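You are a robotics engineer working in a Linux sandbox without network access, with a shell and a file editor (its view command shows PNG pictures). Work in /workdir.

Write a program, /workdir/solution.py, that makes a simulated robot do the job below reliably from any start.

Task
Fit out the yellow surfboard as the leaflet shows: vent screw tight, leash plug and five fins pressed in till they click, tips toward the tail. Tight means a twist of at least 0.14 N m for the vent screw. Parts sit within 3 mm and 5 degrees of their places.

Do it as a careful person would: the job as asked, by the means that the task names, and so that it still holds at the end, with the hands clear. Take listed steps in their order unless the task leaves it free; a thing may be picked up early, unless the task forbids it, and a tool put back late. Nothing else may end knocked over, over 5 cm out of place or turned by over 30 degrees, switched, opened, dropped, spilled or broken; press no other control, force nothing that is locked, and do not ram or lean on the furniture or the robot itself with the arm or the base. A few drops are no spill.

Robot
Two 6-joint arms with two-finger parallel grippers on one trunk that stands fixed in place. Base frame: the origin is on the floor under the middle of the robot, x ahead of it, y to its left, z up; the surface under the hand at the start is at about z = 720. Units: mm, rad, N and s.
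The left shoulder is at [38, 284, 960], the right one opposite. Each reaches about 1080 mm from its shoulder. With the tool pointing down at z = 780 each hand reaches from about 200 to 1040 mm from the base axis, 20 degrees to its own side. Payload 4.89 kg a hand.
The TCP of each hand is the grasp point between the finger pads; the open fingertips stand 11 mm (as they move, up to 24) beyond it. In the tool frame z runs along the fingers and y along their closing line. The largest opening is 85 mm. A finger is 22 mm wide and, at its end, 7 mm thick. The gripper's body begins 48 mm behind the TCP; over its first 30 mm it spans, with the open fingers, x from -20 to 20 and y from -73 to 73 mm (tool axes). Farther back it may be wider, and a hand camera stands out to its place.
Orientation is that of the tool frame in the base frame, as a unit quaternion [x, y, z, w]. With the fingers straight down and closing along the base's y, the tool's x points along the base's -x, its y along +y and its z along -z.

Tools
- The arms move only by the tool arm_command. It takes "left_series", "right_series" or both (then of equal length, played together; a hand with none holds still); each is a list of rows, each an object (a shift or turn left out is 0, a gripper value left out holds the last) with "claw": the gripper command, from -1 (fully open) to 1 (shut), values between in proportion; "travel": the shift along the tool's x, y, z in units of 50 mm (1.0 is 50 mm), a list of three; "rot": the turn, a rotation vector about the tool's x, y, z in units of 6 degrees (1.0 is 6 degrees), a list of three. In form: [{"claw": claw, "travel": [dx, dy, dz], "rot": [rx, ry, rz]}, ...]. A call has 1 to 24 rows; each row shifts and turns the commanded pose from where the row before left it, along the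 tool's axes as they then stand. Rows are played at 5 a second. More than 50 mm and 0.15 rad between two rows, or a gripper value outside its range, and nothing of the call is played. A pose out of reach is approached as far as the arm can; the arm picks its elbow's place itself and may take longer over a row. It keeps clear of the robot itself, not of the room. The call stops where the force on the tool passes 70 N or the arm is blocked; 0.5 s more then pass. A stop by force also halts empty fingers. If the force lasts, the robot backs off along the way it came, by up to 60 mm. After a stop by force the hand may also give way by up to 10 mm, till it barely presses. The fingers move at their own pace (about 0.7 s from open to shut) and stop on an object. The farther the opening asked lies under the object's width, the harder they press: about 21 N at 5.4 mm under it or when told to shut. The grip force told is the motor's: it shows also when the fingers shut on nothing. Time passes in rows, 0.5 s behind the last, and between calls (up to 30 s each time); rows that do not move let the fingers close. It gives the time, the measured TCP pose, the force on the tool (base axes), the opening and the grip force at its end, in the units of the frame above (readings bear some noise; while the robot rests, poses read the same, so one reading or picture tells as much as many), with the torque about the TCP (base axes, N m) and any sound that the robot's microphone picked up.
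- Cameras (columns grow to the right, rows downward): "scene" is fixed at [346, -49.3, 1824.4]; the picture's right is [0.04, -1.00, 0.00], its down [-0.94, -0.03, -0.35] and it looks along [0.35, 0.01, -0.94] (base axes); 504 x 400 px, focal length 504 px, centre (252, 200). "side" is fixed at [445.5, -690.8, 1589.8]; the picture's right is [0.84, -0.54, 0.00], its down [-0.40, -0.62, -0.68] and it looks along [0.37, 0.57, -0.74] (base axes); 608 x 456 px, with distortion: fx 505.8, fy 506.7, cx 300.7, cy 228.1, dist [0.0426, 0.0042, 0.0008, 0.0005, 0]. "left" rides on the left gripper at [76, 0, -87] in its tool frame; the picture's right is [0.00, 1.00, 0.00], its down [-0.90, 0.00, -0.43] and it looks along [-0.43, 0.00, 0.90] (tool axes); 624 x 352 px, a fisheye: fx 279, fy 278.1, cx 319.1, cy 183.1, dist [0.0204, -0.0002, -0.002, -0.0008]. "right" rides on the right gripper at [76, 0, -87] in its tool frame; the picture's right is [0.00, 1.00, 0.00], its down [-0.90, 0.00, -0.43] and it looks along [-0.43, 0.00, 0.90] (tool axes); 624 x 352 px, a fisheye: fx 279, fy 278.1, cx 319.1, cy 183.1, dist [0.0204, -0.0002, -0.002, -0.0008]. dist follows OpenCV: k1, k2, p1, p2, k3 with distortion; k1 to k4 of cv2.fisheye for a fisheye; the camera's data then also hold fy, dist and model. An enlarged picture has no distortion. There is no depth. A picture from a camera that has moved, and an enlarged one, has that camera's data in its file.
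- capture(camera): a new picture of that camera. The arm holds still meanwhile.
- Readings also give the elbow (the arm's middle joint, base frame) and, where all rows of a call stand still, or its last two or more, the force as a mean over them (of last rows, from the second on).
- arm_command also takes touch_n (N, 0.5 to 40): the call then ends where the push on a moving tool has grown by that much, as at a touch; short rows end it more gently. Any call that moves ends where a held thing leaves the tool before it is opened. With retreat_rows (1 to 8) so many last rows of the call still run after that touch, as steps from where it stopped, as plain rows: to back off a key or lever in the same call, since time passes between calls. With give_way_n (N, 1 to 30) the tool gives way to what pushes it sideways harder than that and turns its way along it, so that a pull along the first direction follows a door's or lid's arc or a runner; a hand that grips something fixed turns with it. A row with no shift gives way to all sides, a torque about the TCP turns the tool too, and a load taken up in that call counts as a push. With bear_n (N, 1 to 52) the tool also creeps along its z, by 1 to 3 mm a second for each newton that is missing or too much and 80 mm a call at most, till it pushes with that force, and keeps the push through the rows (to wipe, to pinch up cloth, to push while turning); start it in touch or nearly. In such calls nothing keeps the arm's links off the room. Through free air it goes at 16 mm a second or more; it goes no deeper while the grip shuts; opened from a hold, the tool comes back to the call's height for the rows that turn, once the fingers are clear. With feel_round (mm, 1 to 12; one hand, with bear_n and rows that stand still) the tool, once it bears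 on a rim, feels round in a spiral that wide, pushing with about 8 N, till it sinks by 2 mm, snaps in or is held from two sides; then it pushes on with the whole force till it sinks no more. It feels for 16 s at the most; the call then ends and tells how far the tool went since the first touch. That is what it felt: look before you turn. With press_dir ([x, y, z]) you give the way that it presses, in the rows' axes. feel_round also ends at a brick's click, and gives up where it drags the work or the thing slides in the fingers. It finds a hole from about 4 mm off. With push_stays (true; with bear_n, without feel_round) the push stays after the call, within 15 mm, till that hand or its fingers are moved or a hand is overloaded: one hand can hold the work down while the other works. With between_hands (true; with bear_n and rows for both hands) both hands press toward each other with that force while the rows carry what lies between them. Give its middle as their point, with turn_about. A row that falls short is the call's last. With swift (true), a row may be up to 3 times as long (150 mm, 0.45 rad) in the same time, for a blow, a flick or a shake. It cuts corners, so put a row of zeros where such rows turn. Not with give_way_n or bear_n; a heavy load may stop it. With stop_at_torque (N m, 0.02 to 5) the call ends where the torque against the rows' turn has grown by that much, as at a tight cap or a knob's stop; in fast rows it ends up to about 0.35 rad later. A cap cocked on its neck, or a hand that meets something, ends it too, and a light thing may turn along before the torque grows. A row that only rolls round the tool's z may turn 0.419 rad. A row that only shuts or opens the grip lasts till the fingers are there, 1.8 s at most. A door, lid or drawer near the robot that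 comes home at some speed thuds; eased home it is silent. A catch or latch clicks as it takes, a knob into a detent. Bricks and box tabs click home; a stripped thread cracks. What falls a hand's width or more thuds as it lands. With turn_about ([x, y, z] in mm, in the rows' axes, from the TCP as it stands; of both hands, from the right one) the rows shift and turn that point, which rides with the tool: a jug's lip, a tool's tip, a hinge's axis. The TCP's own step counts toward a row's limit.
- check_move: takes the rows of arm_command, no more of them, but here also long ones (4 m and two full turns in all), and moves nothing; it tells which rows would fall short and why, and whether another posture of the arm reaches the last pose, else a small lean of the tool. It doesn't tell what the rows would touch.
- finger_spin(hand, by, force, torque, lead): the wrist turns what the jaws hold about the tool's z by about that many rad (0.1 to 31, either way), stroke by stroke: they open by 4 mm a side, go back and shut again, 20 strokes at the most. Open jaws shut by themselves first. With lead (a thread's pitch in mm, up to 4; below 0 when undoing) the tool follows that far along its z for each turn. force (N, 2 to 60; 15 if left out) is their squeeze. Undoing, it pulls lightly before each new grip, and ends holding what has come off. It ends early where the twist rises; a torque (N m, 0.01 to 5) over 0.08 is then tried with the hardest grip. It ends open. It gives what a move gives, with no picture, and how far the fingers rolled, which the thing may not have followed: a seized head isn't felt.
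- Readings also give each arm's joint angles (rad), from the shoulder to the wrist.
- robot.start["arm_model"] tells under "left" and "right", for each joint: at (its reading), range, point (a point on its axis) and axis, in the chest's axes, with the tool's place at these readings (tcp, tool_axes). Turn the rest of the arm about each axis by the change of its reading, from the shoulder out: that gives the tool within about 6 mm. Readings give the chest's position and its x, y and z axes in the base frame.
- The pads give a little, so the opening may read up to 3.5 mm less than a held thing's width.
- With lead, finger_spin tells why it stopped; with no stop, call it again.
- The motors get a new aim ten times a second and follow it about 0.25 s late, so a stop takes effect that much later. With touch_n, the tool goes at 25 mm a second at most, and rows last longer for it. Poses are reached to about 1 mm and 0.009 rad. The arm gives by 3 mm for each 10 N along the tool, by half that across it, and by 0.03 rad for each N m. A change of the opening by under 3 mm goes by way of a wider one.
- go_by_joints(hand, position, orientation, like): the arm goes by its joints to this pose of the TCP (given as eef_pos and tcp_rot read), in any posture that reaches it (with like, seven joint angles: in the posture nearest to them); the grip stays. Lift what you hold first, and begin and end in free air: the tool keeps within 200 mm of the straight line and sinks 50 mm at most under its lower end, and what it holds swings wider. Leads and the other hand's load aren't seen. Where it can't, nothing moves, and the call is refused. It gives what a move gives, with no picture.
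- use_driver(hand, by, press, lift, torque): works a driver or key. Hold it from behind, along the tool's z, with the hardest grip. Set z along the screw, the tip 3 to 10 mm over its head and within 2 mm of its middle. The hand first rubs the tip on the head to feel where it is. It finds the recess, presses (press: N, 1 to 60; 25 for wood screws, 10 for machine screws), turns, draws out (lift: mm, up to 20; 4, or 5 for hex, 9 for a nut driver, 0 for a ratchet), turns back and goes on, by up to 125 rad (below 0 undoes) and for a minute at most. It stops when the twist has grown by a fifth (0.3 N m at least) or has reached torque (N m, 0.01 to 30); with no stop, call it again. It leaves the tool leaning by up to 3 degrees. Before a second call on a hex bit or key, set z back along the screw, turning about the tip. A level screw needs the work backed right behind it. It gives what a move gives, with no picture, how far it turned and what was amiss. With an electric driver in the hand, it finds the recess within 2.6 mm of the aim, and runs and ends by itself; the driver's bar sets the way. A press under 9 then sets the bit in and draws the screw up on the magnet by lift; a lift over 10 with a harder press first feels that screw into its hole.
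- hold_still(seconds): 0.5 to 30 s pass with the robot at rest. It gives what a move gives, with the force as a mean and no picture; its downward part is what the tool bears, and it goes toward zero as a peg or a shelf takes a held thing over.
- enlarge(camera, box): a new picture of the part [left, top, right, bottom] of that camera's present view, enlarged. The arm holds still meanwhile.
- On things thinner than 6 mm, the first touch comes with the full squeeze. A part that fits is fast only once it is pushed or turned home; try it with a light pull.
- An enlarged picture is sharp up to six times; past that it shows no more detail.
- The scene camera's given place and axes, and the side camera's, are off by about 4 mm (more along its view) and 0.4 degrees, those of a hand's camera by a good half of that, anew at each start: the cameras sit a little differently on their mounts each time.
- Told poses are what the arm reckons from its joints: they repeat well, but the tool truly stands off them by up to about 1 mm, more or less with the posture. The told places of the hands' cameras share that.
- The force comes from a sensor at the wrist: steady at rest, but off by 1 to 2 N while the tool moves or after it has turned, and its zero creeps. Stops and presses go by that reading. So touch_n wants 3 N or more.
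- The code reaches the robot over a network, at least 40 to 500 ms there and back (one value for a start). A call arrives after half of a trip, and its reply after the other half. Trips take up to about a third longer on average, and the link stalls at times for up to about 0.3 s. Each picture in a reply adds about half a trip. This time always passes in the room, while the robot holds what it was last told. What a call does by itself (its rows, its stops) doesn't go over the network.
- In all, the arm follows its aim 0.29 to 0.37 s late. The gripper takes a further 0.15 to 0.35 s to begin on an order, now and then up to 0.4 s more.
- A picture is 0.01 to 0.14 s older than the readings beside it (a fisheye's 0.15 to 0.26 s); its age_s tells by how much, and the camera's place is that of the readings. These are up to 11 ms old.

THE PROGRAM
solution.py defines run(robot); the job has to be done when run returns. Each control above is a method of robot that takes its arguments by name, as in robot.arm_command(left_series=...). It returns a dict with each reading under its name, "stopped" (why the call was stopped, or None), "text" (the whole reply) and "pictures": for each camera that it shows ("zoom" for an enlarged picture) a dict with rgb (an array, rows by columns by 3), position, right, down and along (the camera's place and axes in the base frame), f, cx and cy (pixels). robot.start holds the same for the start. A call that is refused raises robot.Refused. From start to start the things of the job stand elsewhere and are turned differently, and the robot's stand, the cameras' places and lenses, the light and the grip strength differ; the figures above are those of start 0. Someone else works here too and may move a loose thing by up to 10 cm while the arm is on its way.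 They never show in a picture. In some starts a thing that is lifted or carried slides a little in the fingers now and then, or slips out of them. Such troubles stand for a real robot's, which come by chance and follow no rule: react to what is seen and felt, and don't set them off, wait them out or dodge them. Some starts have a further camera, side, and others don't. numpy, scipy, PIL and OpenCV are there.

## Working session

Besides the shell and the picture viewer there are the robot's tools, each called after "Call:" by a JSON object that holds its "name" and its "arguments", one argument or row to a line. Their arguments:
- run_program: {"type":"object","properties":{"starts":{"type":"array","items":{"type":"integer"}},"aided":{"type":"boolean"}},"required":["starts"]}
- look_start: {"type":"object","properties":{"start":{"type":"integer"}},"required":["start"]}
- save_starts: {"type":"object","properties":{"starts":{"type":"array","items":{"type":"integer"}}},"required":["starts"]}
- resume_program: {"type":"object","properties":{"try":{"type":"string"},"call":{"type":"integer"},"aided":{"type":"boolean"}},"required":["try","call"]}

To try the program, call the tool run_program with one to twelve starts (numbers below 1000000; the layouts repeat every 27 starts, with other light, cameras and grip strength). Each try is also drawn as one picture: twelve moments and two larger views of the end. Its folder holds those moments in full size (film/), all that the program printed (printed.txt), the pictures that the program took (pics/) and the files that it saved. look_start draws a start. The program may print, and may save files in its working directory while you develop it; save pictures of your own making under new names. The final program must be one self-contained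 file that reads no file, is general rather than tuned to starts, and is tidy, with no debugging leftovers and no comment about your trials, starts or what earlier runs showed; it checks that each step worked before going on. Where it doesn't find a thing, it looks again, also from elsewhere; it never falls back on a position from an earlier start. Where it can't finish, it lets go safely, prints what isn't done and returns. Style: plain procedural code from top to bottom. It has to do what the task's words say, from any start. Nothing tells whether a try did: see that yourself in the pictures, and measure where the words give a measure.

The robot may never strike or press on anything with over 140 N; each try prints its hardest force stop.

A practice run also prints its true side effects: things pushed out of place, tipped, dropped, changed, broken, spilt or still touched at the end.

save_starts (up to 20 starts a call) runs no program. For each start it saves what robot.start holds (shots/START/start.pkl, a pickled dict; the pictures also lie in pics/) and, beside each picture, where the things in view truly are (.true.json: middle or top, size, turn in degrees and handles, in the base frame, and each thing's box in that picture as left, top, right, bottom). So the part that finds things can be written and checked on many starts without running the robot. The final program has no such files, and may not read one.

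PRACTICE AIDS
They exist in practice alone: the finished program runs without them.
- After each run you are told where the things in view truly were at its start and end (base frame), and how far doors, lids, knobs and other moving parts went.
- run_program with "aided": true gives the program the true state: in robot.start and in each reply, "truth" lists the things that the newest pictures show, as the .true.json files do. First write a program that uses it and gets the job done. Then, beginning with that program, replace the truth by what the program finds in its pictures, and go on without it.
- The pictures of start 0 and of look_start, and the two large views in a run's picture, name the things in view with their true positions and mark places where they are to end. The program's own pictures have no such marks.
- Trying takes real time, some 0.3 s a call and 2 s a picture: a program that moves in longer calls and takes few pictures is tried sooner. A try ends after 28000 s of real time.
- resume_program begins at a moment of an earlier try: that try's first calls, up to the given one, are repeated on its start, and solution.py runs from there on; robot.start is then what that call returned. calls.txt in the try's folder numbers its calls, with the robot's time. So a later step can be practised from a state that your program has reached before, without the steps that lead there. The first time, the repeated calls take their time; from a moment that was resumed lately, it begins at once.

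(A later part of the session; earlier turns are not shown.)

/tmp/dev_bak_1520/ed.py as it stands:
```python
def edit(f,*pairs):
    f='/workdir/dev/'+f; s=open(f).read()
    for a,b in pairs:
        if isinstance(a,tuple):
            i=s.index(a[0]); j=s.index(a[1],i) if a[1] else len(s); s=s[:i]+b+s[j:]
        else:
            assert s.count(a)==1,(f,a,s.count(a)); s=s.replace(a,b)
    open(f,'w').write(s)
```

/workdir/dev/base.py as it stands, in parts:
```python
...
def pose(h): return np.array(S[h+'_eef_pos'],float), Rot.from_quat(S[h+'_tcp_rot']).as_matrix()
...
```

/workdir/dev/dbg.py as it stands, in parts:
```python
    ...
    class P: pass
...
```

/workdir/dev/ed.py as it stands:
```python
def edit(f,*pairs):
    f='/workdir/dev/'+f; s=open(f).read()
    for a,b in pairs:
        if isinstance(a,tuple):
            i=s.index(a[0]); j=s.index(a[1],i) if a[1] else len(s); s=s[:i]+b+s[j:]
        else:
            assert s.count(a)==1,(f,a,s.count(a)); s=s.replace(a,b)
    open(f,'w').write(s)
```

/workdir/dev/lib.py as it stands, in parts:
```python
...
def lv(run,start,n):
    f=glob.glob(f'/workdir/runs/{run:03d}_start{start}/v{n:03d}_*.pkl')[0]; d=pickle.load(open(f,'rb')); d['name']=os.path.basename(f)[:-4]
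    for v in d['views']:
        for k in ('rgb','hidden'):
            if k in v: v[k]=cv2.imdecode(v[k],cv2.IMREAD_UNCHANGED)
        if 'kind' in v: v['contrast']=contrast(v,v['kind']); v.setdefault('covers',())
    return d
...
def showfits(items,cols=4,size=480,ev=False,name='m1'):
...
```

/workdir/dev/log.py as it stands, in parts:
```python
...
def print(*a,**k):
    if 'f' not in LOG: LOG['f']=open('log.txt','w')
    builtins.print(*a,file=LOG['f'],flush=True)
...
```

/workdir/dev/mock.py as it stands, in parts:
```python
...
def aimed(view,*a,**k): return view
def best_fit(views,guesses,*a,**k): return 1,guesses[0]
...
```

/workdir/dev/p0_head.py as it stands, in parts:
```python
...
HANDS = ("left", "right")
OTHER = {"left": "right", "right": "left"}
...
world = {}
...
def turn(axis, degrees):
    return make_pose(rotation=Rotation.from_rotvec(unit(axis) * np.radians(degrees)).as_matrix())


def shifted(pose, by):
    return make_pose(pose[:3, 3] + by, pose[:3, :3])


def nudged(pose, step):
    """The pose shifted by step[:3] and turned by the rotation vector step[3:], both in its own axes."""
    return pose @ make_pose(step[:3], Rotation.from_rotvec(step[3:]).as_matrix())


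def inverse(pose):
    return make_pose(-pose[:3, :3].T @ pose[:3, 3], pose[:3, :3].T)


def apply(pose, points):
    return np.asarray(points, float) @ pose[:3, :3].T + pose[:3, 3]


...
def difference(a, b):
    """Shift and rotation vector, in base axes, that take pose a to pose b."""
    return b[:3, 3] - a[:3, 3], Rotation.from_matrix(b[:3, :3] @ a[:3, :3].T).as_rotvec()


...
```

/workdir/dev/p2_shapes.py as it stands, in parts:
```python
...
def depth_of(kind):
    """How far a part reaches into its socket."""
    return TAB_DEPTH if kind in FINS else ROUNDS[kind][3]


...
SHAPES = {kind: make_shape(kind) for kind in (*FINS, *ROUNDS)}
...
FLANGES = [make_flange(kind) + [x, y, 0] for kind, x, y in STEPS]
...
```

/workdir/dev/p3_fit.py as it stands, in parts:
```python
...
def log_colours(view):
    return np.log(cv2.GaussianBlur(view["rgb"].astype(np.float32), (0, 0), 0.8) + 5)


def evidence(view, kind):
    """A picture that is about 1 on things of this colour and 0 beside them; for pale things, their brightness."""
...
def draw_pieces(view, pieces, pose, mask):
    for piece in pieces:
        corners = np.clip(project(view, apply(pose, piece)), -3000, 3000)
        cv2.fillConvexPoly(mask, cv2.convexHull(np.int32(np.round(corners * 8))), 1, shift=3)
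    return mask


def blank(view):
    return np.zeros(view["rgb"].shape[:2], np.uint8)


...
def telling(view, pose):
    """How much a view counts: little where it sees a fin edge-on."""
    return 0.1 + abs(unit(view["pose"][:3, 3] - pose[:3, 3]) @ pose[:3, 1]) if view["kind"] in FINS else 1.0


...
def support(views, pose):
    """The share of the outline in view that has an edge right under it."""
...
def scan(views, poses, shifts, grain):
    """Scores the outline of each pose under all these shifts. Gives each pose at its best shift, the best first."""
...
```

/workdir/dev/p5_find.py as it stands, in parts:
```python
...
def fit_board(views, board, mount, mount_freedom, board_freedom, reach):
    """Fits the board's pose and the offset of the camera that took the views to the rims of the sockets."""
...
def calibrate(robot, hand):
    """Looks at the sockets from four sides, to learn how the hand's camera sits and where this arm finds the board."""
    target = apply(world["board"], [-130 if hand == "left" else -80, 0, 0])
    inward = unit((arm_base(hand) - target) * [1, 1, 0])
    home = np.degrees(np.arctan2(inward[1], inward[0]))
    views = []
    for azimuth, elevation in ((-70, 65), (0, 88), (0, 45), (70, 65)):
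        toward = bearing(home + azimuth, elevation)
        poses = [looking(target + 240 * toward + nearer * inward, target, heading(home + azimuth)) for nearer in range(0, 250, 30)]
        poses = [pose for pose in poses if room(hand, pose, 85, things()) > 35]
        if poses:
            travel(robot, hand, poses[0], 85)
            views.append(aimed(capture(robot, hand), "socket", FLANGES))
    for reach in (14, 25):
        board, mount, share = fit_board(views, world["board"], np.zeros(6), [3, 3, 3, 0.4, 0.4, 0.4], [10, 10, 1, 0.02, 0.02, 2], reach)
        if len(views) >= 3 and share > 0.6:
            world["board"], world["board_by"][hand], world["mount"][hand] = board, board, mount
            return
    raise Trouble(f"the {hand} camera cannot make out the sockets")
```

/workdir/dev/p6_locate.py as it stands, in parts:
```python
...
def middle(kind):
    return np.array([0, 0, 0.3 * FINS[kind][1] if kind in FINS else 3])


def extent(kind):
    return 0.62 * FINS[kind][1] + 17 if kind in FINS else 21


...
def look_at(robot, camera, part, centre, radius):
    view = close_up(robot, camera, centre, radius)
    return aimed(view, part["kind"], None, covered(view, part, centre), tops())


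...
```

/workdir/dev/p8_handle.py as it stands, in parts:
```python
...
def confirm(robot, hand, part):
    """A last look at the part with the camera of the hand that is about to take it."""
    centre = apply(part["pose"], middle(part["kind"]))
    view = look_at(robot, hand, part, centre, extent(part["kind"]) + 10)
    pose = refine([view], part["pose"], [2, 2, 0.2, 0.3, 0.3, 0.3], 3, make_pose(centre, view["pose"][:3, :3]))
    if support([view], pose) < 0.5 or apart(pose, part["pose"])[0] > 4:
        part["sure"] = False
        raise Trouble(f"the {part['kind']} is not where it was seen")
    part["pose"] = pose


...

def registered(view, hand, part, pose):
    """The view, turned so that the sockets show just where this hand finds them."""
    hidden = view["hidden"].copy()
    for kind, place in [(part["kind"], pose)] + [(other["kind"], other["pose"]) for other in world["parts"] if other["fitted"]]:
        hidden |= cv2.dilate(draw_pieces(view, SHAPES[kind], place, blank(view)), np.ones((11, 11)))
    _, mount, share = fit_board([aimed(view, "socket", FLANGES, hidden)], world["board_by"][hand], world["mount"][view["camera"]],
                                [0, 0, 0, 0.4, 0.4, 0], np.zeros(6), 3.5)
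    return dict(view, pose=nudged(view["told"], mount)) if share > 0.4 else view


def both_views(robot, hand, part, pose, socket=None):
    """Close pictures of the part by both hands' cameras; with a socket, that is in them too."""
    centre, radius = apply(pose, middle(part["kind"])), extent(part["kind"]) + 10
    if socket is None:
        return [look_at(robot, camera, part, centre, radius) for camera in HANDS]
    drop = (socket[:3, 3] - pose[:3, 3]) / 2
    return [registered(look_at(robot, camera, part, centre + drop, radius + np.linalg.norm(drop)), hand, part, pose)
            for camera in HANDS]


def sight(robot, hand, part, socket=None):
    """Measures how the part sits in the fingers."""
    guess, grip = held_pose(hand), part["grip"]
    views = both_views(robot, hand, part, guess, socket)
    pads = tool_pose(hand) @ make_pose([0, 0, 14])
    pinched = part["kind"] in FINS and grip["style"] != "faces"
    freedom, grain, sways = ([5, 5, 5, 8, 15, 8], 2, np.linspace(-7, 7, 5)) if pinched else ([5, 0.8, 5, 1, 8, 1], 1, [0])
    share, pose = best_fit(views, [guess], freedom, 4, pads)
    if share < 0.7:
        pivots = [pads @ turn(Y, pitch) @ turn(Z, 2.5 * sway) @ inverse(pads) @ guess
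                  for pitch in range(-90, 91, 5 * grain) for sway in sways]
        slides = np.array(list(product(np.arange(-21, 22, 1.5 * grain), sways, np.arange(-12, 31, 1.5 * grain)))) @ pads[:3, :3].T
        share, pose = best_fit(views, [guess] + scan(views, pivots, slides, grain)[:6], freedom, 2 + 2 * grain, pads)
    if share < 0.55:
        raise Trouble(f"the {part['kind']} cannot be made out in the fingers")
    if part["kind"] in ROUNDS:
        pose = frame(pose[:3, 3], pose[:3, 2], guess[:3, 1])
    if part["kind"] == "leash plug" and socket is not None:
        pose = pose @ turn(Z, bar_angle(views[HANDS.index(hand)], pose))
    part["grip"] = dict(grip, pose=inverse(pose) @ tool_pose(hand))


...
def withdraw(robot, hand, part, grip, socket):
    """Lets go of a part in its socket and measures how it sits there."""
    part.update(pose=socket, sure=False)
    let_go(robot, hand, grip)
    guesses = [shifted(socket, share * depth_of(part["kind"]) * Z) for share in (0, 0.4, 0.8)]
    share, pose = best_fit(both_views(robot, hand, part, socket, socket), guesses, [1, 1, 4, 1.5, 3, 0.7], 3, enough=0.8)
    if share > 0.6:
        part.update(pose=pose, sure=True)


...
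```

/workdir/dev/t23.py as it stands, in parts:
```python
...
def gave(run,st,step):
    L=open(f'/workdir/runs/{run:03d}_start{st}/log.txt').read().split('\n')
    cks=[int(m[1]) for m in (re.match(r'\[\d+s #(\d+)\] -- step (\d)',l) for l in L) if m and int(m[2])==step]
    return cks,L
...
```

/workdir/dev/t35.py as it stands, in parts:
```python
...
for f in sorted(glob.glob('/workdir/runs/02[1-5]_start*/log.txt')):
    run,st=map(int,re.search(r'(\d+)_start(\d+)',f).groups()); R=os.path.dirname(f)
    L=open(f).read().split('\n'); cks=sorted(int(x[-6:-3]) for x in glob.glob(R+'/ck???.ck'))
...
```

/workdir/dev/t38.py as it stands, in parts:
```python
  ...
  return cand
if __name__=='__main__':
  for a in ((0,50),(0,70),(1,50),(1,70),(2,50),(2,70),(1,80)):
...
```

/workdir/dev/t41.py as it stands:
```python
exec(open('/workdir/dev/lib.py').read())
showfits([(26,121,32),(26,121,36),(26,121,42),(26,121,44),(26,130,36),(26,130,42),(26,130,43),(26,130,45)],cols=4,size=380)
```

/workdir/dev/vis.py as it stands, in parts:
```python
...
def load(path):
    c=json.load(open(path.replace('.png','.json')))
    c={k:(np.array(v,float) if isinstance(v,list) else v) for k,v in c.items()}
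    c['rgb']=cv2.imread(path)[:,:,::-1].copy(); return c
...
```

```bash
cd /workdir/dev; cat > t43.py <<'EOF'
exec(open('/workdir/dev/lib.py').read())
import re
def cases(runs='02[56]'):
    for f in sorted(glob.glob(f'/workdir/runs/{runs}_start*/log.txt')):
        run,st=map(int,re.search(r'(\d+)_start(\d+)',f).groups()); R=os.path.dirname(f)
        L=open(f).read().split('\n'); ck=None; k=0
        for i,l in enumerate(L):
            m=re.match(r'\[\d+s #(\d+)\] -- step (\d)',l)
            if m: ck,step=int(m[1]),int(m[2]); k=0
            m=re.search(r'insert (left|right)',l)
            if m: hand=m[1]
            if ' reg [' in l and '_sight' in L[i+1]:
                k+=1
                if k==2:
                    world.update(pickle.load(open(f'{R}/ck{ck:03d}.ck','rb'))['world'])
                    yield st,step,hand,lv(run,st,int(re.search(r'v(\d+)_',L[i+1])[1]))
def prep(view,part,pose):
    hidden = view["hidden"].copy()
    for kind, place in [(part["kind"], pose)] + [(other["kind"], other["pose"]) for other in world["parts"] if other["fitted"]]:
        hidden |= cv2.dilate(draw_pieces(view, SHAPES[kind], place, blank(view)), np.ones((11, 11)))
    return aimed(view, "socket", FLANGES, hidden)
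if __name__=='__main__':
    out=[]
    for st,step,hand,d in cases():
        v=d['views'][HANDS.index(OTHER[hand])]; cam=v['camera']; m0=world['mount'][cam]; P=d['guesses'][0]
        dist=np.linalg.norm(v['pose'][:3,3]-P[:3,3]); row=[st,step]
        for moved,free,reach in ((0,[0,0,0,.4,.4,0],3.5),(1,[0,0,0,.4,.4,0],3.5),(1,[0,0,2,.5,.5,.2],5)):
            told=world['board_by'][hand]@inverse(world['board_by'][cam])@v['told'] if moved else v['told']
            w=prep(dict(v,told=told,pose=nudged(told,m0)),world['parts'][step],P)
            _,m,s=fit_board([w],world['board_by'][hand],m0,free,np.zeros(6),reach)
            row+=[np.hypot(*(m-m0)[3:5])*dist,s]
        out.append(row)
    A=np.array(out); print(len(A)); print(np.percentile(A[:,2:],[0,2,5,10,25,50,75,90,97,100],axis=0)); print(A[A[:,3::2].min(1)<0.75])
EOF
time python3 t43.py
```

```text
177
[[0.08 0.39 0.03 0.57 0.02 0.57]
 [0.17 0.56 0.08 0.79 0.06 0.82]
 [0.29 0.68 0.13 0.82 0.14 0.82]
 [0.42 0.79 0.2  0.82 0.21 0.82]
 [0.84 0.82 0.31 0.94 0.3  0.95]
 [1.34 0.94 0.53 0.96 0.52 0.96]
 [2.19 0.97 0.74 0.98 0.75 0.98]
 [2.75 0.97 1.03 0.98 1.01 0.98]
 [3.16 0.98 1.33 0.99 1.35 0.99]
 [4.02 0.98 2.49 0.99 2.39 0.99]]
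[[109.     4.     1.98   0.69   0.74   0.97   0.88   0.96]
 [111.     0.     0.85   0.57   1.34   0.57   1.36   0.57]
 [111.     4.     1.97   0.92   0.57   0.67   0.5    0.92]
 [113.     2.     3.02   0.52   0.82   0.98   0.83   0.98]
 [119.     2.     2.6    0.56   0.39   0.98   0.42   0.98]
 [121.     4.     2.58   0.72   1.52   0.81   1.48   0.89]
 [126.     4.     1.19   0.56   0.21   0.76   0.23   0.76]
 [128.     4.     2.19   0.74   0.7    0.97   0.68   0.98]
 [130.     2.     4.02   0.56   0.19   0.98   0.18   0.98]
 [130.     4.     1.97   0.39   0.5    0.99   0.48   0.99]
 [130.     6.     2.4    0.62   0.26   0.98   0.3    0.98]
 [130.     6.     2.16   0.65   0.44   0.99   0.51   0.99]
 [130.     6.     2.52   0.62   0.28   0.98   0.29   0.97]]
real	1m3.576s
user	1m0.881s
sys	0m2.319s
```

```bash
cd /workdir/runs; for f in 02[1-6]_start*/log.txt; do awk -v f=${f%/*} '/-- step/{k=$(NF-3)" "$(NF-2)} /confirm v/{ for(i=1;i<=NF;i++) if($i=="share") s=$(i+1); if (s<0.62) print f, k, $4, $6,$7,$8,$9}' $f; done | awk '{printf "%s; ", $0} NR%2==0{print ""}'; echo; sed -n '/FITTED 0/,/FITTED 1/p' 026_start128/log.txt | cut -c1-170 | head -32
```

```text
023_start82  v005_confirm 0.06 [-0.6, -0.2, 0.0]; 023_start92  v002_confirm 0.59 [0.3, 0.5, -0.4]; 
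023_start94  v002_confirm 0.60 [-0.1, 0.4, -1.3]; 023_start95  v002_confirm 0.59 [-1.6, 0.4, -0.4]; 
024_start101 large fin v083_confirm 0.03 [0.2, -0.1, 0.2]; 024_start106 medium fin v042_confirm 0.61 [1.8, -1.2, 0.7]; 
024_start106 medium fin v064_confirm 0.60 [0.7, 0.2, -0.1]; 024_start106 large fin v068_confirm 0.39 [1.3, -0.9, 1.0]; 
024_start106 large fin v085_confirm 0.41 [2.0, -0.5, 0.1]; 024_start106 large fin v088_confirm 0.49 [0.5, -0.7, 0.8]; 
024_start81 large fin v065_confirm 0.52 [0.8, -0.4, 0.5]; 024_start83 medium fin v063_confirm 0.42 [0.7, 0.3, -0.6]; 
024_start83 large fin v081_confirm 0.54 [0.7, -1.1, 1.6]; 024_start83 large fin v087_confirm 0.39 [0.2, 0.5, -0.3]; 
024_start86 medium fin v144_confirm 0.59 [1.4, -0.1, -0.4]; 024_start86 large fin v177_confirm 0.54 [0.4, 0.3, -0.8]; 
024_start87 large fin v222_confirm 0.58 [-0.3, 0.2, 0.3]; 024_start90 medium fin v046_confirm 0.54 [0.2, 0.3, -0.2]; 
024_start90 large fin v055_confirm 0.32 [0.2, -2.2, 0.7]; 024_start90 large fin v059_confirm 0.19 [-2.6, 0.6, -0.6]; 
024_start90 large fin v114_confirm 0.49 [-2.0, -0.5, -0.9]; 024_start90 large fin v117_confirm 0.55 [-1.6, 0.5, -1.5]; 
024_start93 medium fin v202_confirm 0.06 [0.3, 0.2, 0.0]; 024_start93 large fin v231_confirm 0.19 [0.1, 0.2, -0.1]; 
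024_start96 leash plug v069_confirm 0.03 [-0.4, 0.0, -0.2]; 024_start99 small fin v079_confirm 0.59 [1.3, 1.2, 1.3]; 
024_start99 large fin v108_confirm 0.50 [-0.2, 1.0, -0.2]; 025_start110 leash plug v015_confirm 0.42 [1.0, -0.1, 0.4]; 
025_start111 leash plug v046_confirm 0.08 [1.4, 1.2, 0.8]; 025_start117 large fin v050_confirm 0.58 [-1.2, -0.6, 0.8]; 
025_start118 leash plug v014_confirm 0.52 [-1.4, 0.6, -0.2]; 025_start118 leash plug v019_confirm 0.44 [-0.1, 0.3, 0.2]; 
025_start119 small fin v025_confirm 0.50 [-0.6, 0.8, -1.5]; 026_start120 vent screw v009_confirm 0.00 [-0.0, 0.0, -0.0]; 
026_start120 large fin v043_confirm 0.57 [-0.5, 1.5, -0.8]; 026_start121 small fin v020_confirm 0.59 [1.3, 0.7, -0.9]; 
026_start121 large fin v032_confirm 0.48 [-0.1, -0.4, 0.9]; 026_start121 large fin v034_confirm 0.47 [0.1, -0.2, 0.4]; 
026_start121 large fin v036_confirm 0.49 [1.6, -0.2, 0.7]; 026_start121 large fin v038_confirm 0.46 [-0.7, -0.3, 0.6]; 
026_start121 large fin v040_confirm 0.42 [-0.5, -0.4, 1.1]; 026_start121 large fin v042_confirm 0.30 [0.1, 0.2, -0.5]; 
026_start127 large fin v035_confirm 0.60 [0.3, 2.2, -1.0]; 026_start128 leash plug v015_confirm 0.08 [0.0, 0.8, -0.2]; 
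026_start128 large fin v043_confirm 0.56 [0.6, 1.5, -0.7]; 
[288s #61] == FITTED 0
[288s #61] -- step 1 leash plug real 441s
[306s #67]   fit v010_measure share 0.86 [833.2, -82.5, 737.7] yaw-104 tilt89.9 vs guess [-0.2, 0.1, -0.5] [-0.1, 0.0, 0.4] 0.6s 
[306s #67]   fit v011_measure share 0.87 [833.3, -82.5, 737.6] yaw-140 tilt90.0 vs guess [-0.3, 1.6, 1.6] [-0.0, 0.0, 1.2] 0.5s 
[306s #67] grip leash plug right lean 60 -1 4 -7 w32 cost 2.1 tilt 33 at [-6.0, -1.6, 2.6] 4.0s
[327s #72]   confirm v012_confirm share 0.81 [-0.1, -0.4, -0.0] 
[331s #74]    move right 5   F[-1.0, -0.0, -0.0] gap 44.0 0.0N clicks 0 
[335s #76]    move right 9   F[-1.0, 1.0, -0.0] gap 31.6 26.8N clicks 0 
[335s #76]   holds right  F[-1.0, 1.0, -0.0] gap 31.6 26.8N clicks 0
[335s #76] -- step 1 leash plug real 498s
[335s #76] set_down right leash plug
[345s #79]    move right 4 STOP  F[0.0, -0.0, 2.0] gap 31.6 26.7N clicks 0 
[348s #81] -- step 1 leash plug real 514s
[363s #86]   fit v013_measure share 0.96 [777.7, 27.1, 796.8] yaw0 tilt0.7 vs guess [1.9, 0.8, 1.4] [0.4, 0.5, 0.0] 0.5s 
[363s #86]   fit v014_measure share 0.96 [777.7, 27.0, 796.8] yaw-3 tilt0.1 vs guess [0.4, 0.7, 1.8] [0.1, 0.0, -3.0] 0.4s 
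[363s #86] grip leash plug left axial w32 cost 0.1 tilt 0 at [0.0, 0.0, 14.4] 0.2s
[371s #89]   confirm v015_confirm share 0.08 [0.0, 0.8, -0.2] 
Setback: the leash plug is not where it was seen.
[371s #89] -- step 1 leash plug real 543s
[376s #93]   fit v016_measure share 0.32 [796.3, 47.0, 796.6] yaw0 tilt53.0 vs guess [18.7, 20.0, -0.1] [17.3, 51.2, 38.2] 0.4s 
[376s #93]   fit v017_measure share 0.32 [798.2, 46.6, 796.0] yaw-1 tilt60.0 vs guess [2.1, 0.1, 0.1] [-0.0, -0.0, -1.3] 0.4s 
[385s #95]   candidates scene leash plug [[820.0, 30.0, 794.0], [605.0, 325.0, 732.0], [725.0, 410.0, 794.0], [900.0, -215.0, 754.0]] 
[395s #99]   fit v018_measure share 0.85 [827.2, 17.8, 796.9] yaw-0 tilt2.8 vs guess [-0.3, 1.3, 1.9] [1.0, -2.7, 0.0] 0.4s 
[395s #99]   fit v019_measure share 0.77 [826.7, 17.7, 796.7] yaw-4 tilt0.1 vs guess [-0.8, 1.2, 1.7] [0.0, -0.0, -4.4] 0.5s 
[395s #99] grip leash plug left axial w32 cost 0.1 tilt 0 at [0.0, 0.0, 14.4] 0.2s
[403s #102]   confirm v020_confirm share 0.97 [1.7, 0.1, 0.3] 
[407s #104]    move left 5   F[0.0, 0.0, -0.0] gap 48.4 0.1N clicks 0 
[410s #106]    move left 9   F[0.0, -0.0, -1.0] gap 32.0 27.0N clicks 0 
[410s #106]   holds left  F[0.0, -0.0, -1.0] gap 32.0 27.0N clicks 0
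[410s #106] -- step 1 leash plug real 599s
[410s #106] insert left leash plug
[417s #108]   watch from [-46.0, -247.0, 116.0] 0.7s
```

```bash
cd /workdir/runs; sed -n '/FITTED 5/,$p' 026_start120/log.txt | cut -c1-200 | head -30; echo; sed -n '/step 0/,/FITTED 0/p' 026_start120/log.txt | cut -c1-170 | head -40; cd ../dev; python3 t29.py 026
```

```text
[727s #237] == FITTED 5
[727s #237] -- step 6 large fin real 1115s
[727s #237] grip large fin right faces w6 cost 0.6 tilt 0 at [2.8, 0.0, 32.3] 0.1s
[736s #240]   confirm v043_confirm share 0.57 [-0.5, 1.5, -0.8] 
[740s #242]    move right 5   F[0.0, 0.0, -0.0] gap 19.6 0.1N clicks 5 
[744s #244]    move right 9   F[0.0, -0.0, -1.0] gap 6.4 28.6N clicks 5 
[744s #244]   holds right  F[0.0, -0.0, -1.0] gap 6.4 28.6N clicks 5
[744s #244] -- step 6 large fin real 1133s
[744s #244] insert right large fin
[752s #246]   route left [507.9, 94.8, 878.1] yaw147 tilt125.2 None 31.0s
Setback: no clear way for the left hand.
[752s #246] -- step 6 large fin real 1178s
[752s #246] insert right large fin
[783s #247]   route left [496.4, 170.4, 892.3] yaw180 tilt140.4 26 3.1s
[794s #249]   watch from [-258.0, -0.0, 117.0] 3.6s
[794s #251]   reg [('l', [1.4, -0.5], 0.98), ('r', [0.6, 0.2], 0.96)]
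[794s #251]   fit v044_sight share 0.86 [637.2, 169.3, 816.0] yaw-90 tilt1.6 vs guess [1.3, -1.0, 1.4] [-0.8, -1.4, 0.6] 0.1s 
[796s #254]   reg [('l', [1.4, -0.4], 0.97), ('r', [0.6, 0.2], 0.98)]
[796s #254]   fit v045_sight share 0.87 [635.9, 170.6, 804.6] yaw-90 tilt0.4 vs guess [0.2, 0.3, -0.4] [-0.1, -0.2, -0.2] 0.1s 
[800s #256]   lined up right off [-0.3, 0.4, 16.9] F[1.0, -1.0, -1.0] gap 6.4 29.1N clicks 5
[802s #257]    move right 4 STOP off [-0.4, 0.6, 13.5] F[-0.0, -0.0, -0.0] gap 6.4 29.0N clicks 5 
[806s #258]    move right FEEL STOP off [0.3, 1.8, -0.7] F[-1.0, -0.0, 0.0] gap 6.4 29.4N clicks 6 ['the right tool went since the first touch: [-0.1, -0.3, -13.7]', 'heard: snap', 'stopped in row 5 (
[811s #263]   reg [('l', [1.4, -0.4], 0.94), ('r', [0.5, 0.4], 0.99)]
[811s #263]   fit v046_withdraw share 0.84 [635.3, 171.0, 780.5] yaw-90 tilt0.7 vs guess [-0.8, 0.6, -0.5] [-0.7, 0.3, -0.0] 0.2s 
[811s #263] -- step 6 large fin real 1255s
[811s #263] == FITTED 6
The board is fitted out.
[824s #266] END real 1265

[92s #36] -- step 0 vent screw real 189s
[92s #36] grip vent screw left axial w27 cost 0.1 tilt 0 at [0.0, 0.0, 14.7] 0.7s
[111s #41]   confirm v006_confirm share 0.91 [0.8, 0.7, -0.3] 
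[115s #43]    move left 5   F[-0.0, 0.0, -0.0] gap 44.0 0.1N clicks 0 
[119s #45]    move left 9   F[-0.0, -0.0, -0.0] gap 27.6 29.5N clicks 0 
[119s #45]   holds left  F[-0.0, -0.0, -0.0] gap 27.6 29.5N clicks 0
[119s #45] -- step 0 vent screw real 219s
[119s #45] insert left vent screw
[124s #46]    move left  STOP  F[-2.0, 1.0, -1.0] gap 0.0 22.0N clicks 0 ['stopped in row 15 (left hand): the held thing left the tool; the commanded pose is now the meas
Setback: the vent screw left the fingers.
[125s #47] -- step 0 vent screw real 227s
[130s #49]   candidates scene vent screw [[745.0, 115.0, 794.0], [675.0, -240.0, 754.0], [685.0, -290.0, 754.0]] 
[140s #53]   fit v007_measure share 0.93 [757.1, 107.5, 796.0] yaw180 tilt178.8 vs guess [0.1, -1.5, -0.0] [1.1, -0.4, 0.0] 0.5s 
[140s #53]   fit v008_measure share 0.95 [757.2, 107.5, 796.2] yaw179 tilt179.9 vs guess [0.2, -1.5, 0.2] [0.1, -0.0, -1.3] 0.5s 
[140s #53]   relay [('r', 'lean 180 1 4 0', [-0.0, -1.0]), ('l', 'axial', [0.0, 15.0])] 1.5s
[140s #53] grip vent screw right lean 180 1 4 0 w27 cost 1.2 tilt 0 at [-0.0, 0.0, -0.5] 7.3s
[164s #58]   confirm v009_confirm share 0.00 [-0.0, 0.0, -0.0] 
Setback: the vent screw is not where it was seen.
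[164s #58] -- step 0 vent screw real 283s
[183s #64]   fit v010_measure share 0.11 [772.5, 93.2, 796.0] yaw-1 tilt26.1 vs guess [15.4, -14.3, -0.1] [-65.3, 150.0, 32.8] 0.5s 
[183s #64]   fit v011_measure share 0.06 [773.1, 94.1, 793.3] yaw-2 tilt0.0 vs guess [-0.6, -1.3, 0.3] [0.0, -0.0, -2.2] 0.5s 
[191s #66]   candidates scene vent screw [[660.0, 100.0, 794.0], [675.0, -240.0, 754.0]] 
[200s #70]   fit v012_measure share 0.93 [665.4, 96.6, 796.9] yaw180 tilt178.7 vs guess [-0.6, -0.4, 0.9] [-0.8, 1.1, -0.0] 0.5s 
[200s #70]   fit v013_measure share 0.95 [665.3, 96.6, 797.0] yaw179 tilt179.9 vs guess [-0.7, -0.4, 1.0] [-0.0, 0.1, -1.2] 0.5s 
[200s #70]   relay [('r', 'lean 180 -1 4 0', [0.0, -1.0]), ('l', 'axial', [0.0, 15.0])] 1.6s
[200s #70] grip vent screw right lean 180 -1 4 0 w27 cost 1.2 tilt 0 at [0.0, 0.0, -0.5] 9.9s
[225s #73]   confirm v014_confirm share 0.87 [0.4, -0.5, 0.0] 
[229s #75]    move right 5   F[-0.0, 0.0, 0.0] gap 39.2 0.0N clicks 0 
[233s #77]    move right 9   F[0.0, 0.0, -0.0] gap 28.0 29.7N clicks 0 
[233s #77]   holds right  F[0.0, 0.0, -0.0] gap 28.0 29.7N clicks 0
[233s #77] -- step 0 vent screw real 368s
[233s #77] hand_over right vent screw
[233s #77]   relay [('r', 'lean 180 -1 4 0', [0.0, -1.0]), ('l', 'axial', [0.0, 15.0])] 1.6s
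[248s #80]   watch from [23.0, 142.0, 246.0] 0.7s
[248s #82]   fit v015_sight share 0.91 [659.7, 80.7, 969.6] yaw61 tilt89.5 vs guess [1.0, 1.9, -0.5] [0.7, -0.3, -1.5] 0.1s 
[248s #82]   relay [('r', 'lean 180 -1 4 0', [-1.0, -3.0]), ('l', 'axial', [0.0, 15.0])] 1.4s
[269s #87]   confirm v016_confirm share 0.77 [-0.1, -0.0, 1.0] 
[273s #89]    move left 5   F[-0.0, -0.0, 0.0] gap 43.6 0.1N clicks 0 
[275s #90]   holds left  F[-0.0, 0.0, 0.0] gap 27.6 30.0N clicks 0
[278s #92] -- step 0 vent screw real 440s
('plug', 1, 'l') n 5 feel 0 noclick 0 aim [0.02 0.16] end [ 0.2  -0.08] [0.18 0.35] seen [ 0.02  0.12 -1.2 ] [0.45 0.32 0.39]
('plug', 1, 'r') n 7 feel 0 noclick 0 aim [-0.11 -0.  ] end [0.06 0.26] [0.25 0.37] seen [-0.1   0.24 -0.93] [0.25 0.15 0.27]
('small', 2, 'l') n 12 feel 0 noclick 0 aim [-0.05  0.32] end [0.13 0.26] [0.3 0.2] seen [ 0.16  0.46 -0.55] [0.18 0.34 0.44]
('med', 3, 'l') n 12 feel 6 noclick 0 aim [-0.06  0.55] end [-0.11  0.53] [0.55 0.43] seen [ 0.1   0.66 -0.6 ] [0.35 0.34 0.53]
('med', 4, 'l') n 8 feel 3 noclick 0 aim [0.16 0.6 ] end [0.06 0.39] [0.46 0.57] seen [-0.19  0.3  -0.96] [0.34 0.31 0.61]
('med', 4, 'r') n 4 feel 1 noclick 0 aim [0.12 0.52] end [0.07 0.05] [0.58 0.25] seen [-0.07 -0.2   0.57] [0.4  0.49 0.55]
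('large', 5, 'l') n 14 feel 8 noclick 2 aim [-0.13  0.77] end [0.22 0.61] [0.58 0.52] seen [-0.16  0.23 -0.54] [0.33 0.36 0.63]
('large', 6, 'l') n 6 feel 2 noclick 2 aim [0.07 0.6 ] end [0.33 1.38] [0.15 1.41] seen [ 0.35  0.28 -1.3 ] [0.26 0.31 0.54]
('large', 6, 'r') n 8 feel 4 noclick 0 aim [-0.14  0.76] end [0.73 1.31] [0.32 0.43] seen [ 0.05  0.62 -0.54] [0.46 0.29 0.71]
026_start122 5 l [-0.2  0.8 16.8] [ 0.   0.8 13.7]
026_start123 5 l [-0.1  0.4 17.1] [-0.1  1.1 13.2]
026_start130 6 l [ 0.1  0.6 17.1] [0.5 2.  2.3]
026_start130 6 l [ 0.5  0.8 16.4] [0.2 0.5 3.5]
plug [(7, 1), (8, 10), (9, 1)]
    touch 12 aim [-0.06  0.07] [0.29 0.26] end [0.12 0.12]
small [(-1, 1), (0, 10), (1, 1)]
    clean 12 aim [-0.05  0.32] [0.26 0.27] end [0.13 0.26]
med [(-1, 2), (0, 10), (1, 1), (4, 1), (5, 1), (8, 1), (9, 1), (12, 3), (13, 3), (14, 1)]
    touch 9 aim [0.09 0.5 ] [0.26 0.26] end [-0.37  0.4 ]
    clean 15 aim [0.02 0.6 ] [0.31 0.29] end [0.19 0.41]
large [(-1, 1), (0, 9), (1, 2), (2, 1), (4, 1), (6, 1), (9, 1), (12, 3), (13, 5), (14, 4)]
    touch 14 aim [-0.1   0.76] [0.39 0.34] end [0.46 1.13]
    clean 14 aim [-0.08  0.7 ] [0.31 0.25] end [0.36 0.81]
```

```bash
cd /workdir/dev; python3 - <<'EOF'
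from ed import edit
edit('p8_handle.py',
 ('''    if support([view], pose) < 0.5 or''','''    if support([view], pose) < 0.2 + 0.3 * telling(view, pose) or'''),
 ('''def registered(view, hand, part, pose):''','''def reckoned_by(hand, view):
    """The view with its camera placed as this arm would reckon it; the two arms differ a little."""
    shift = world["board_by"][hand] @ inverse(world["board_by"][view["camera"]])
    return dict(view, told=shift @ view["told"], pose=shift @ view["pose"])


def registered(view, hand, part, pose):'''),
 ('''[0, 0, 0, 0.4, 0.4, 0], np.zeros(6), 3.5)''','''[0, 0, 2, 0.5, 0.5, 0.2], np.zeros(6), 5)'''),
 (('''    centre, radius = apply(pose, middle(part["kind"])), extent(part["kind"]) + 10
    if socket is None:''','''def sight('''),
 '''    drop = np.zeros(3) if socket is None else (socket[:3, 3] - pose[:3, 3]) / 2
    centre, radius = apply(pose, middle(part["kind"])) + drop, extent(part["kind"]) + 10 + np.linalg.norm(drop)
    views = [reckoned_by(hand, look_at(robot, camera, part, centre, radius)) for camera in HANDS]
    return views if socket is None else [registered(view, hand, part, pose) for view in views]


'''),
 ('''    guesses = [shifted(socket, share * depth_of(part["kind"]) * Z) for share in (0, 0.4, 0.8)]
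''','''    guesses = [shifted(socket, share * depth_of(part["kind"]) * Z) @ turn(Y, pitch)
               for share, pitch in ((0, 0), (0.4, 0), (0.8, 0), (0.6, 8), (0.6, -8))]
'''))
EOF
cat > t44.py <<'EOF'
exec(open('/workdir/dev/lib.py').read())
world.update(pickle.load(open('/workdir/runs/026_start130/ck207.ck','rb'))['world']); part=world['parts'][6]
for n in (36,42):
    d=lv(26,130,n); S=d['guesses'][0]
    V=[registered(reckoned_by('left',dict(v,pose=nudged(v['told'],world['mount'][v['camera']]))),'left',part,S) for v in d['views']]
    G=[shifted(S, share * 14 * Z) @ turn(Y, pitch) for share, pitch in ((0, 0), (0.4, 0), (0.8, 0), (0.6, 8), (0.6, -8))]
    for fr,re_ in (([1,1,4,1.5,3,.7],3),([1.5,1,4,3,4,.7],5)):
        s,P=best_fit(V,G,fr,re_,enough=.8); print(n,round(s,2),P[:3,3],np.degrees(difference(S,P)[1]))
for n,k,pt in ((43,1,(.5,.5)),(45,0,(.6,.5)),(49,0,None),(49,1,None),(55,0,None),(55,1,None),(63,0,None),(63,1,None)):
    v=lv(26,130,n)['views'][k]; m=cv2.erode(draw_pieces(v,v['pieces'],P,blank(v)),np.ones((5,5)))>0
    if m.sum(): lg=log_colours(v)[m]; print(n,k,'r-g,b-g,lg',np.median(lg[:,0]-lg[:,1]).round(2),np.median(lg[:,2]-lg[:,1]).round(2),np.median(lg[:,1]).round(2),'ev',evidence(v,'large fin')[m].mean().round(2))
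showfits([(26,130,49),(26,130,55),(26,130,57),(26,130,63)],cols=8,size=200,ev=True)
EOF
python3 t44.py
```

```text
36 0.71 [635.75 364.42 791.7 ] [-8.78 -0.15  0.05]
36 0.72 [635.74 364.32 791.63] [-8.86 -0.15  0.05]
42 0.38 [635.27 368.35 797.62] [-0.15 -0.08 -0.37]
42 0.54 [634.93 363.25 791.4 ] [-9.94  0.14 -0.02]
43 1 r-g,b-g,lg -0.11 -0.24 3.77 ev 0.03
45 0 r-g,b-g,lg -0.04 -0.33 4.02 ev 0.06
49 0 r-g,b-g,lg -0.33 0.42 4.07 ev 0.94
49 1 r-g,b-g,lg -0.11 -0.27 3.86 ev 0.06
55 0 r-g,b-g,lg -0.11 0.25 4.33 ev 0.55
55 1 r-g,b-g,lg -0.13 -0.26 3.84 ev 0.04
63 0 r-g,b-g,lg -0.02 -0.06 4.4 ev 0.35
63 1 r-g,b-g,lg -0.26 0.39 4.05 ev 0.84
```

View /workdir/dev/m1.png

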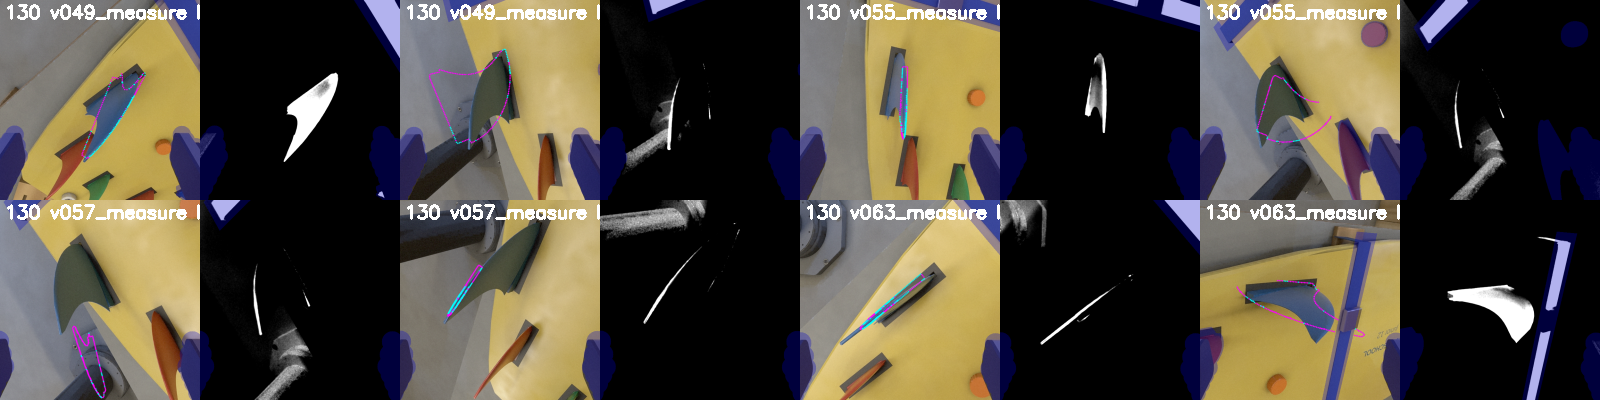

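```bash
cd /workdir/dev; cat > t44.py <<'EOF'
exec(open('/workdir/dev/lib.py').read())
import re,time
def cases(runs='02[456]'):
    for f in sorted(glob.glob(f'/workdir/runs/{runs}_start*/log.txt')):
        run,st=map(int,re.search(r'(\d+)_start(\d+)',f).groups()); R=os.path.dirname(f)
        for i,l in enumerate(open(f).read().split('\n')):
            m=re.match(r'\[\d+s #(\d+)\] -- step (\d)',l)
            if m: ck,step=int(m[1]),int(m[2])
            m=re.search(r'(insert|grip \w+ \w+) (left|right)',l)
            if m: hand=m[2]
            m=re.search(r'v(\d+)_withdraw share ([\d.]+)',l)
            if m and (float(m[2])<0.75 or st%7==0):
                world.update(pickle.load(open(f'{R}/ck{ck:03d}.ck','rb'))['world'])
                yield st,step,hand,lv(run,st,int(m[1]))
good=[]
for st,step,hand,d in cases():
    part=world['parts'][step]; S=d['guesses'][0]
    V=[registered(reckoned_by(hand,dict(v,pose=nudged(v['told'],world['mount'][v['camera']]))),hand,part,S) for v in d['views']]
    t=time.time()
    slides=np.array(list(product(np.arange(-9,9.1,1.5),[0],np.arange(0,16,1.5))))@S[:3,:3].T
    G=[S]+scan(V,[S@turn(Y,p) for p in range(-15,16,3)],slides,1)[:3]
    s,P=best_fit(V,G,[1,1,4,1.5,3,.7],3,enough=.8); off=(inverse(S)@P)[:3,3]
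    if d['result'][0]<0.75 or s<0.75 or abs(off[2])>1.5: print(st,step,hand,'was',round(d['result'][0],2),(inverse(S)@d['result'][1])[:3,3],'now',round(s,2),off,np.degrees(difference(S,P)[1]),f'{time.time()-t:.1f}s')
    else: good.append((d['result'][0],s,*off))
print(len(good),np.mean(good,0),np.std(good,0))
EOF
python3 t44.py
```

```text
106 0 left was 0.71 [ 0.15  0.57 -1.14] now 0.91 [ 0.18  0.51 -1.37] [-0.57 -2.01 -0.01] 0.5s
106 3 left was 0.35 [ 0.3  -0.28 13.05] now 0.83 [6.82 0.13 6.7 ] [-13.48  -1.28  -0.02] 0.7s
81 0 left was 0.72 [ 0.96  0.34 -1.74] now 0.92 [0.02 0.04 0.01] [-0.75 -1.95 -0.04] 0.5s
87 6 left was 0.45 [-0.13 -0.16 13.21] now 0.85 [ 7.47 -0.67  6.19] [-11.02   0.27   0.15] 1.2s
112 6 right was 0.44 [ 0.49  0.11 13.09] now 0.91 [9.34 0.42 7.06] [-11.46   0.09   0.11] 0.6s
113 0 left was 0.73 [ 0.13  1.55 -0.93] now 0.85 [0.57 0.65 0.14] [-1.35 -0.57  0.03] 0.4s
113 6 left was 0.41 [-0.98  0.4  12.85] now 0.76 [3.15 0.54 7.28] [-8.96 -0.07 -0.18] 0.7s
113 6 left was 0.41 [-0.21  0.16 12.75] now 0.75 [5.82 0.46 6.57] [-10.82  -0.    -0.18] 0.8s
119 0 left was 0.71 [ 1.19 -0.   -2.46] now 0.92 [ 0.08  0.39 -0.67] [ 1.89 -0.16 -0.04] 0.3s
121 1 left was 0.72 [ 0.39  0.84 -0.61] now 0.81 [ 0.38  0.69 -0.64] [0.05 0.99 0.04] 0.3s
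125 5 left was 0.73 [ 0.38 -0.04 -1.74] now 0.89 [-0.45  0.06 -0.51] [-0.46 -0.19  0.96] 0.4s
130 0 left was 0.71 [ 0.88  0.09 -2.14] now 0.92 [-0.14 -0.03 -0.26] [ 0.35 -2.42 -0.02] 0.3s
130 6 left was 0.37 [ 0.45  0.34 13.01] now 0.73 [4.35 0.51 7.15] [-8.94 -0.15  0.08] 0.9s
130 6 left was 0.32 [-0.18  0.    8.83] now 0.8 [ 6.32 -0.37  6.03] [-10.77   0.18   0.02] 0.7s
25 [ 0.91  0.92 -0.32  0.13 -0.37] [0.04 0.04 0.24 0.32 0.44]
```

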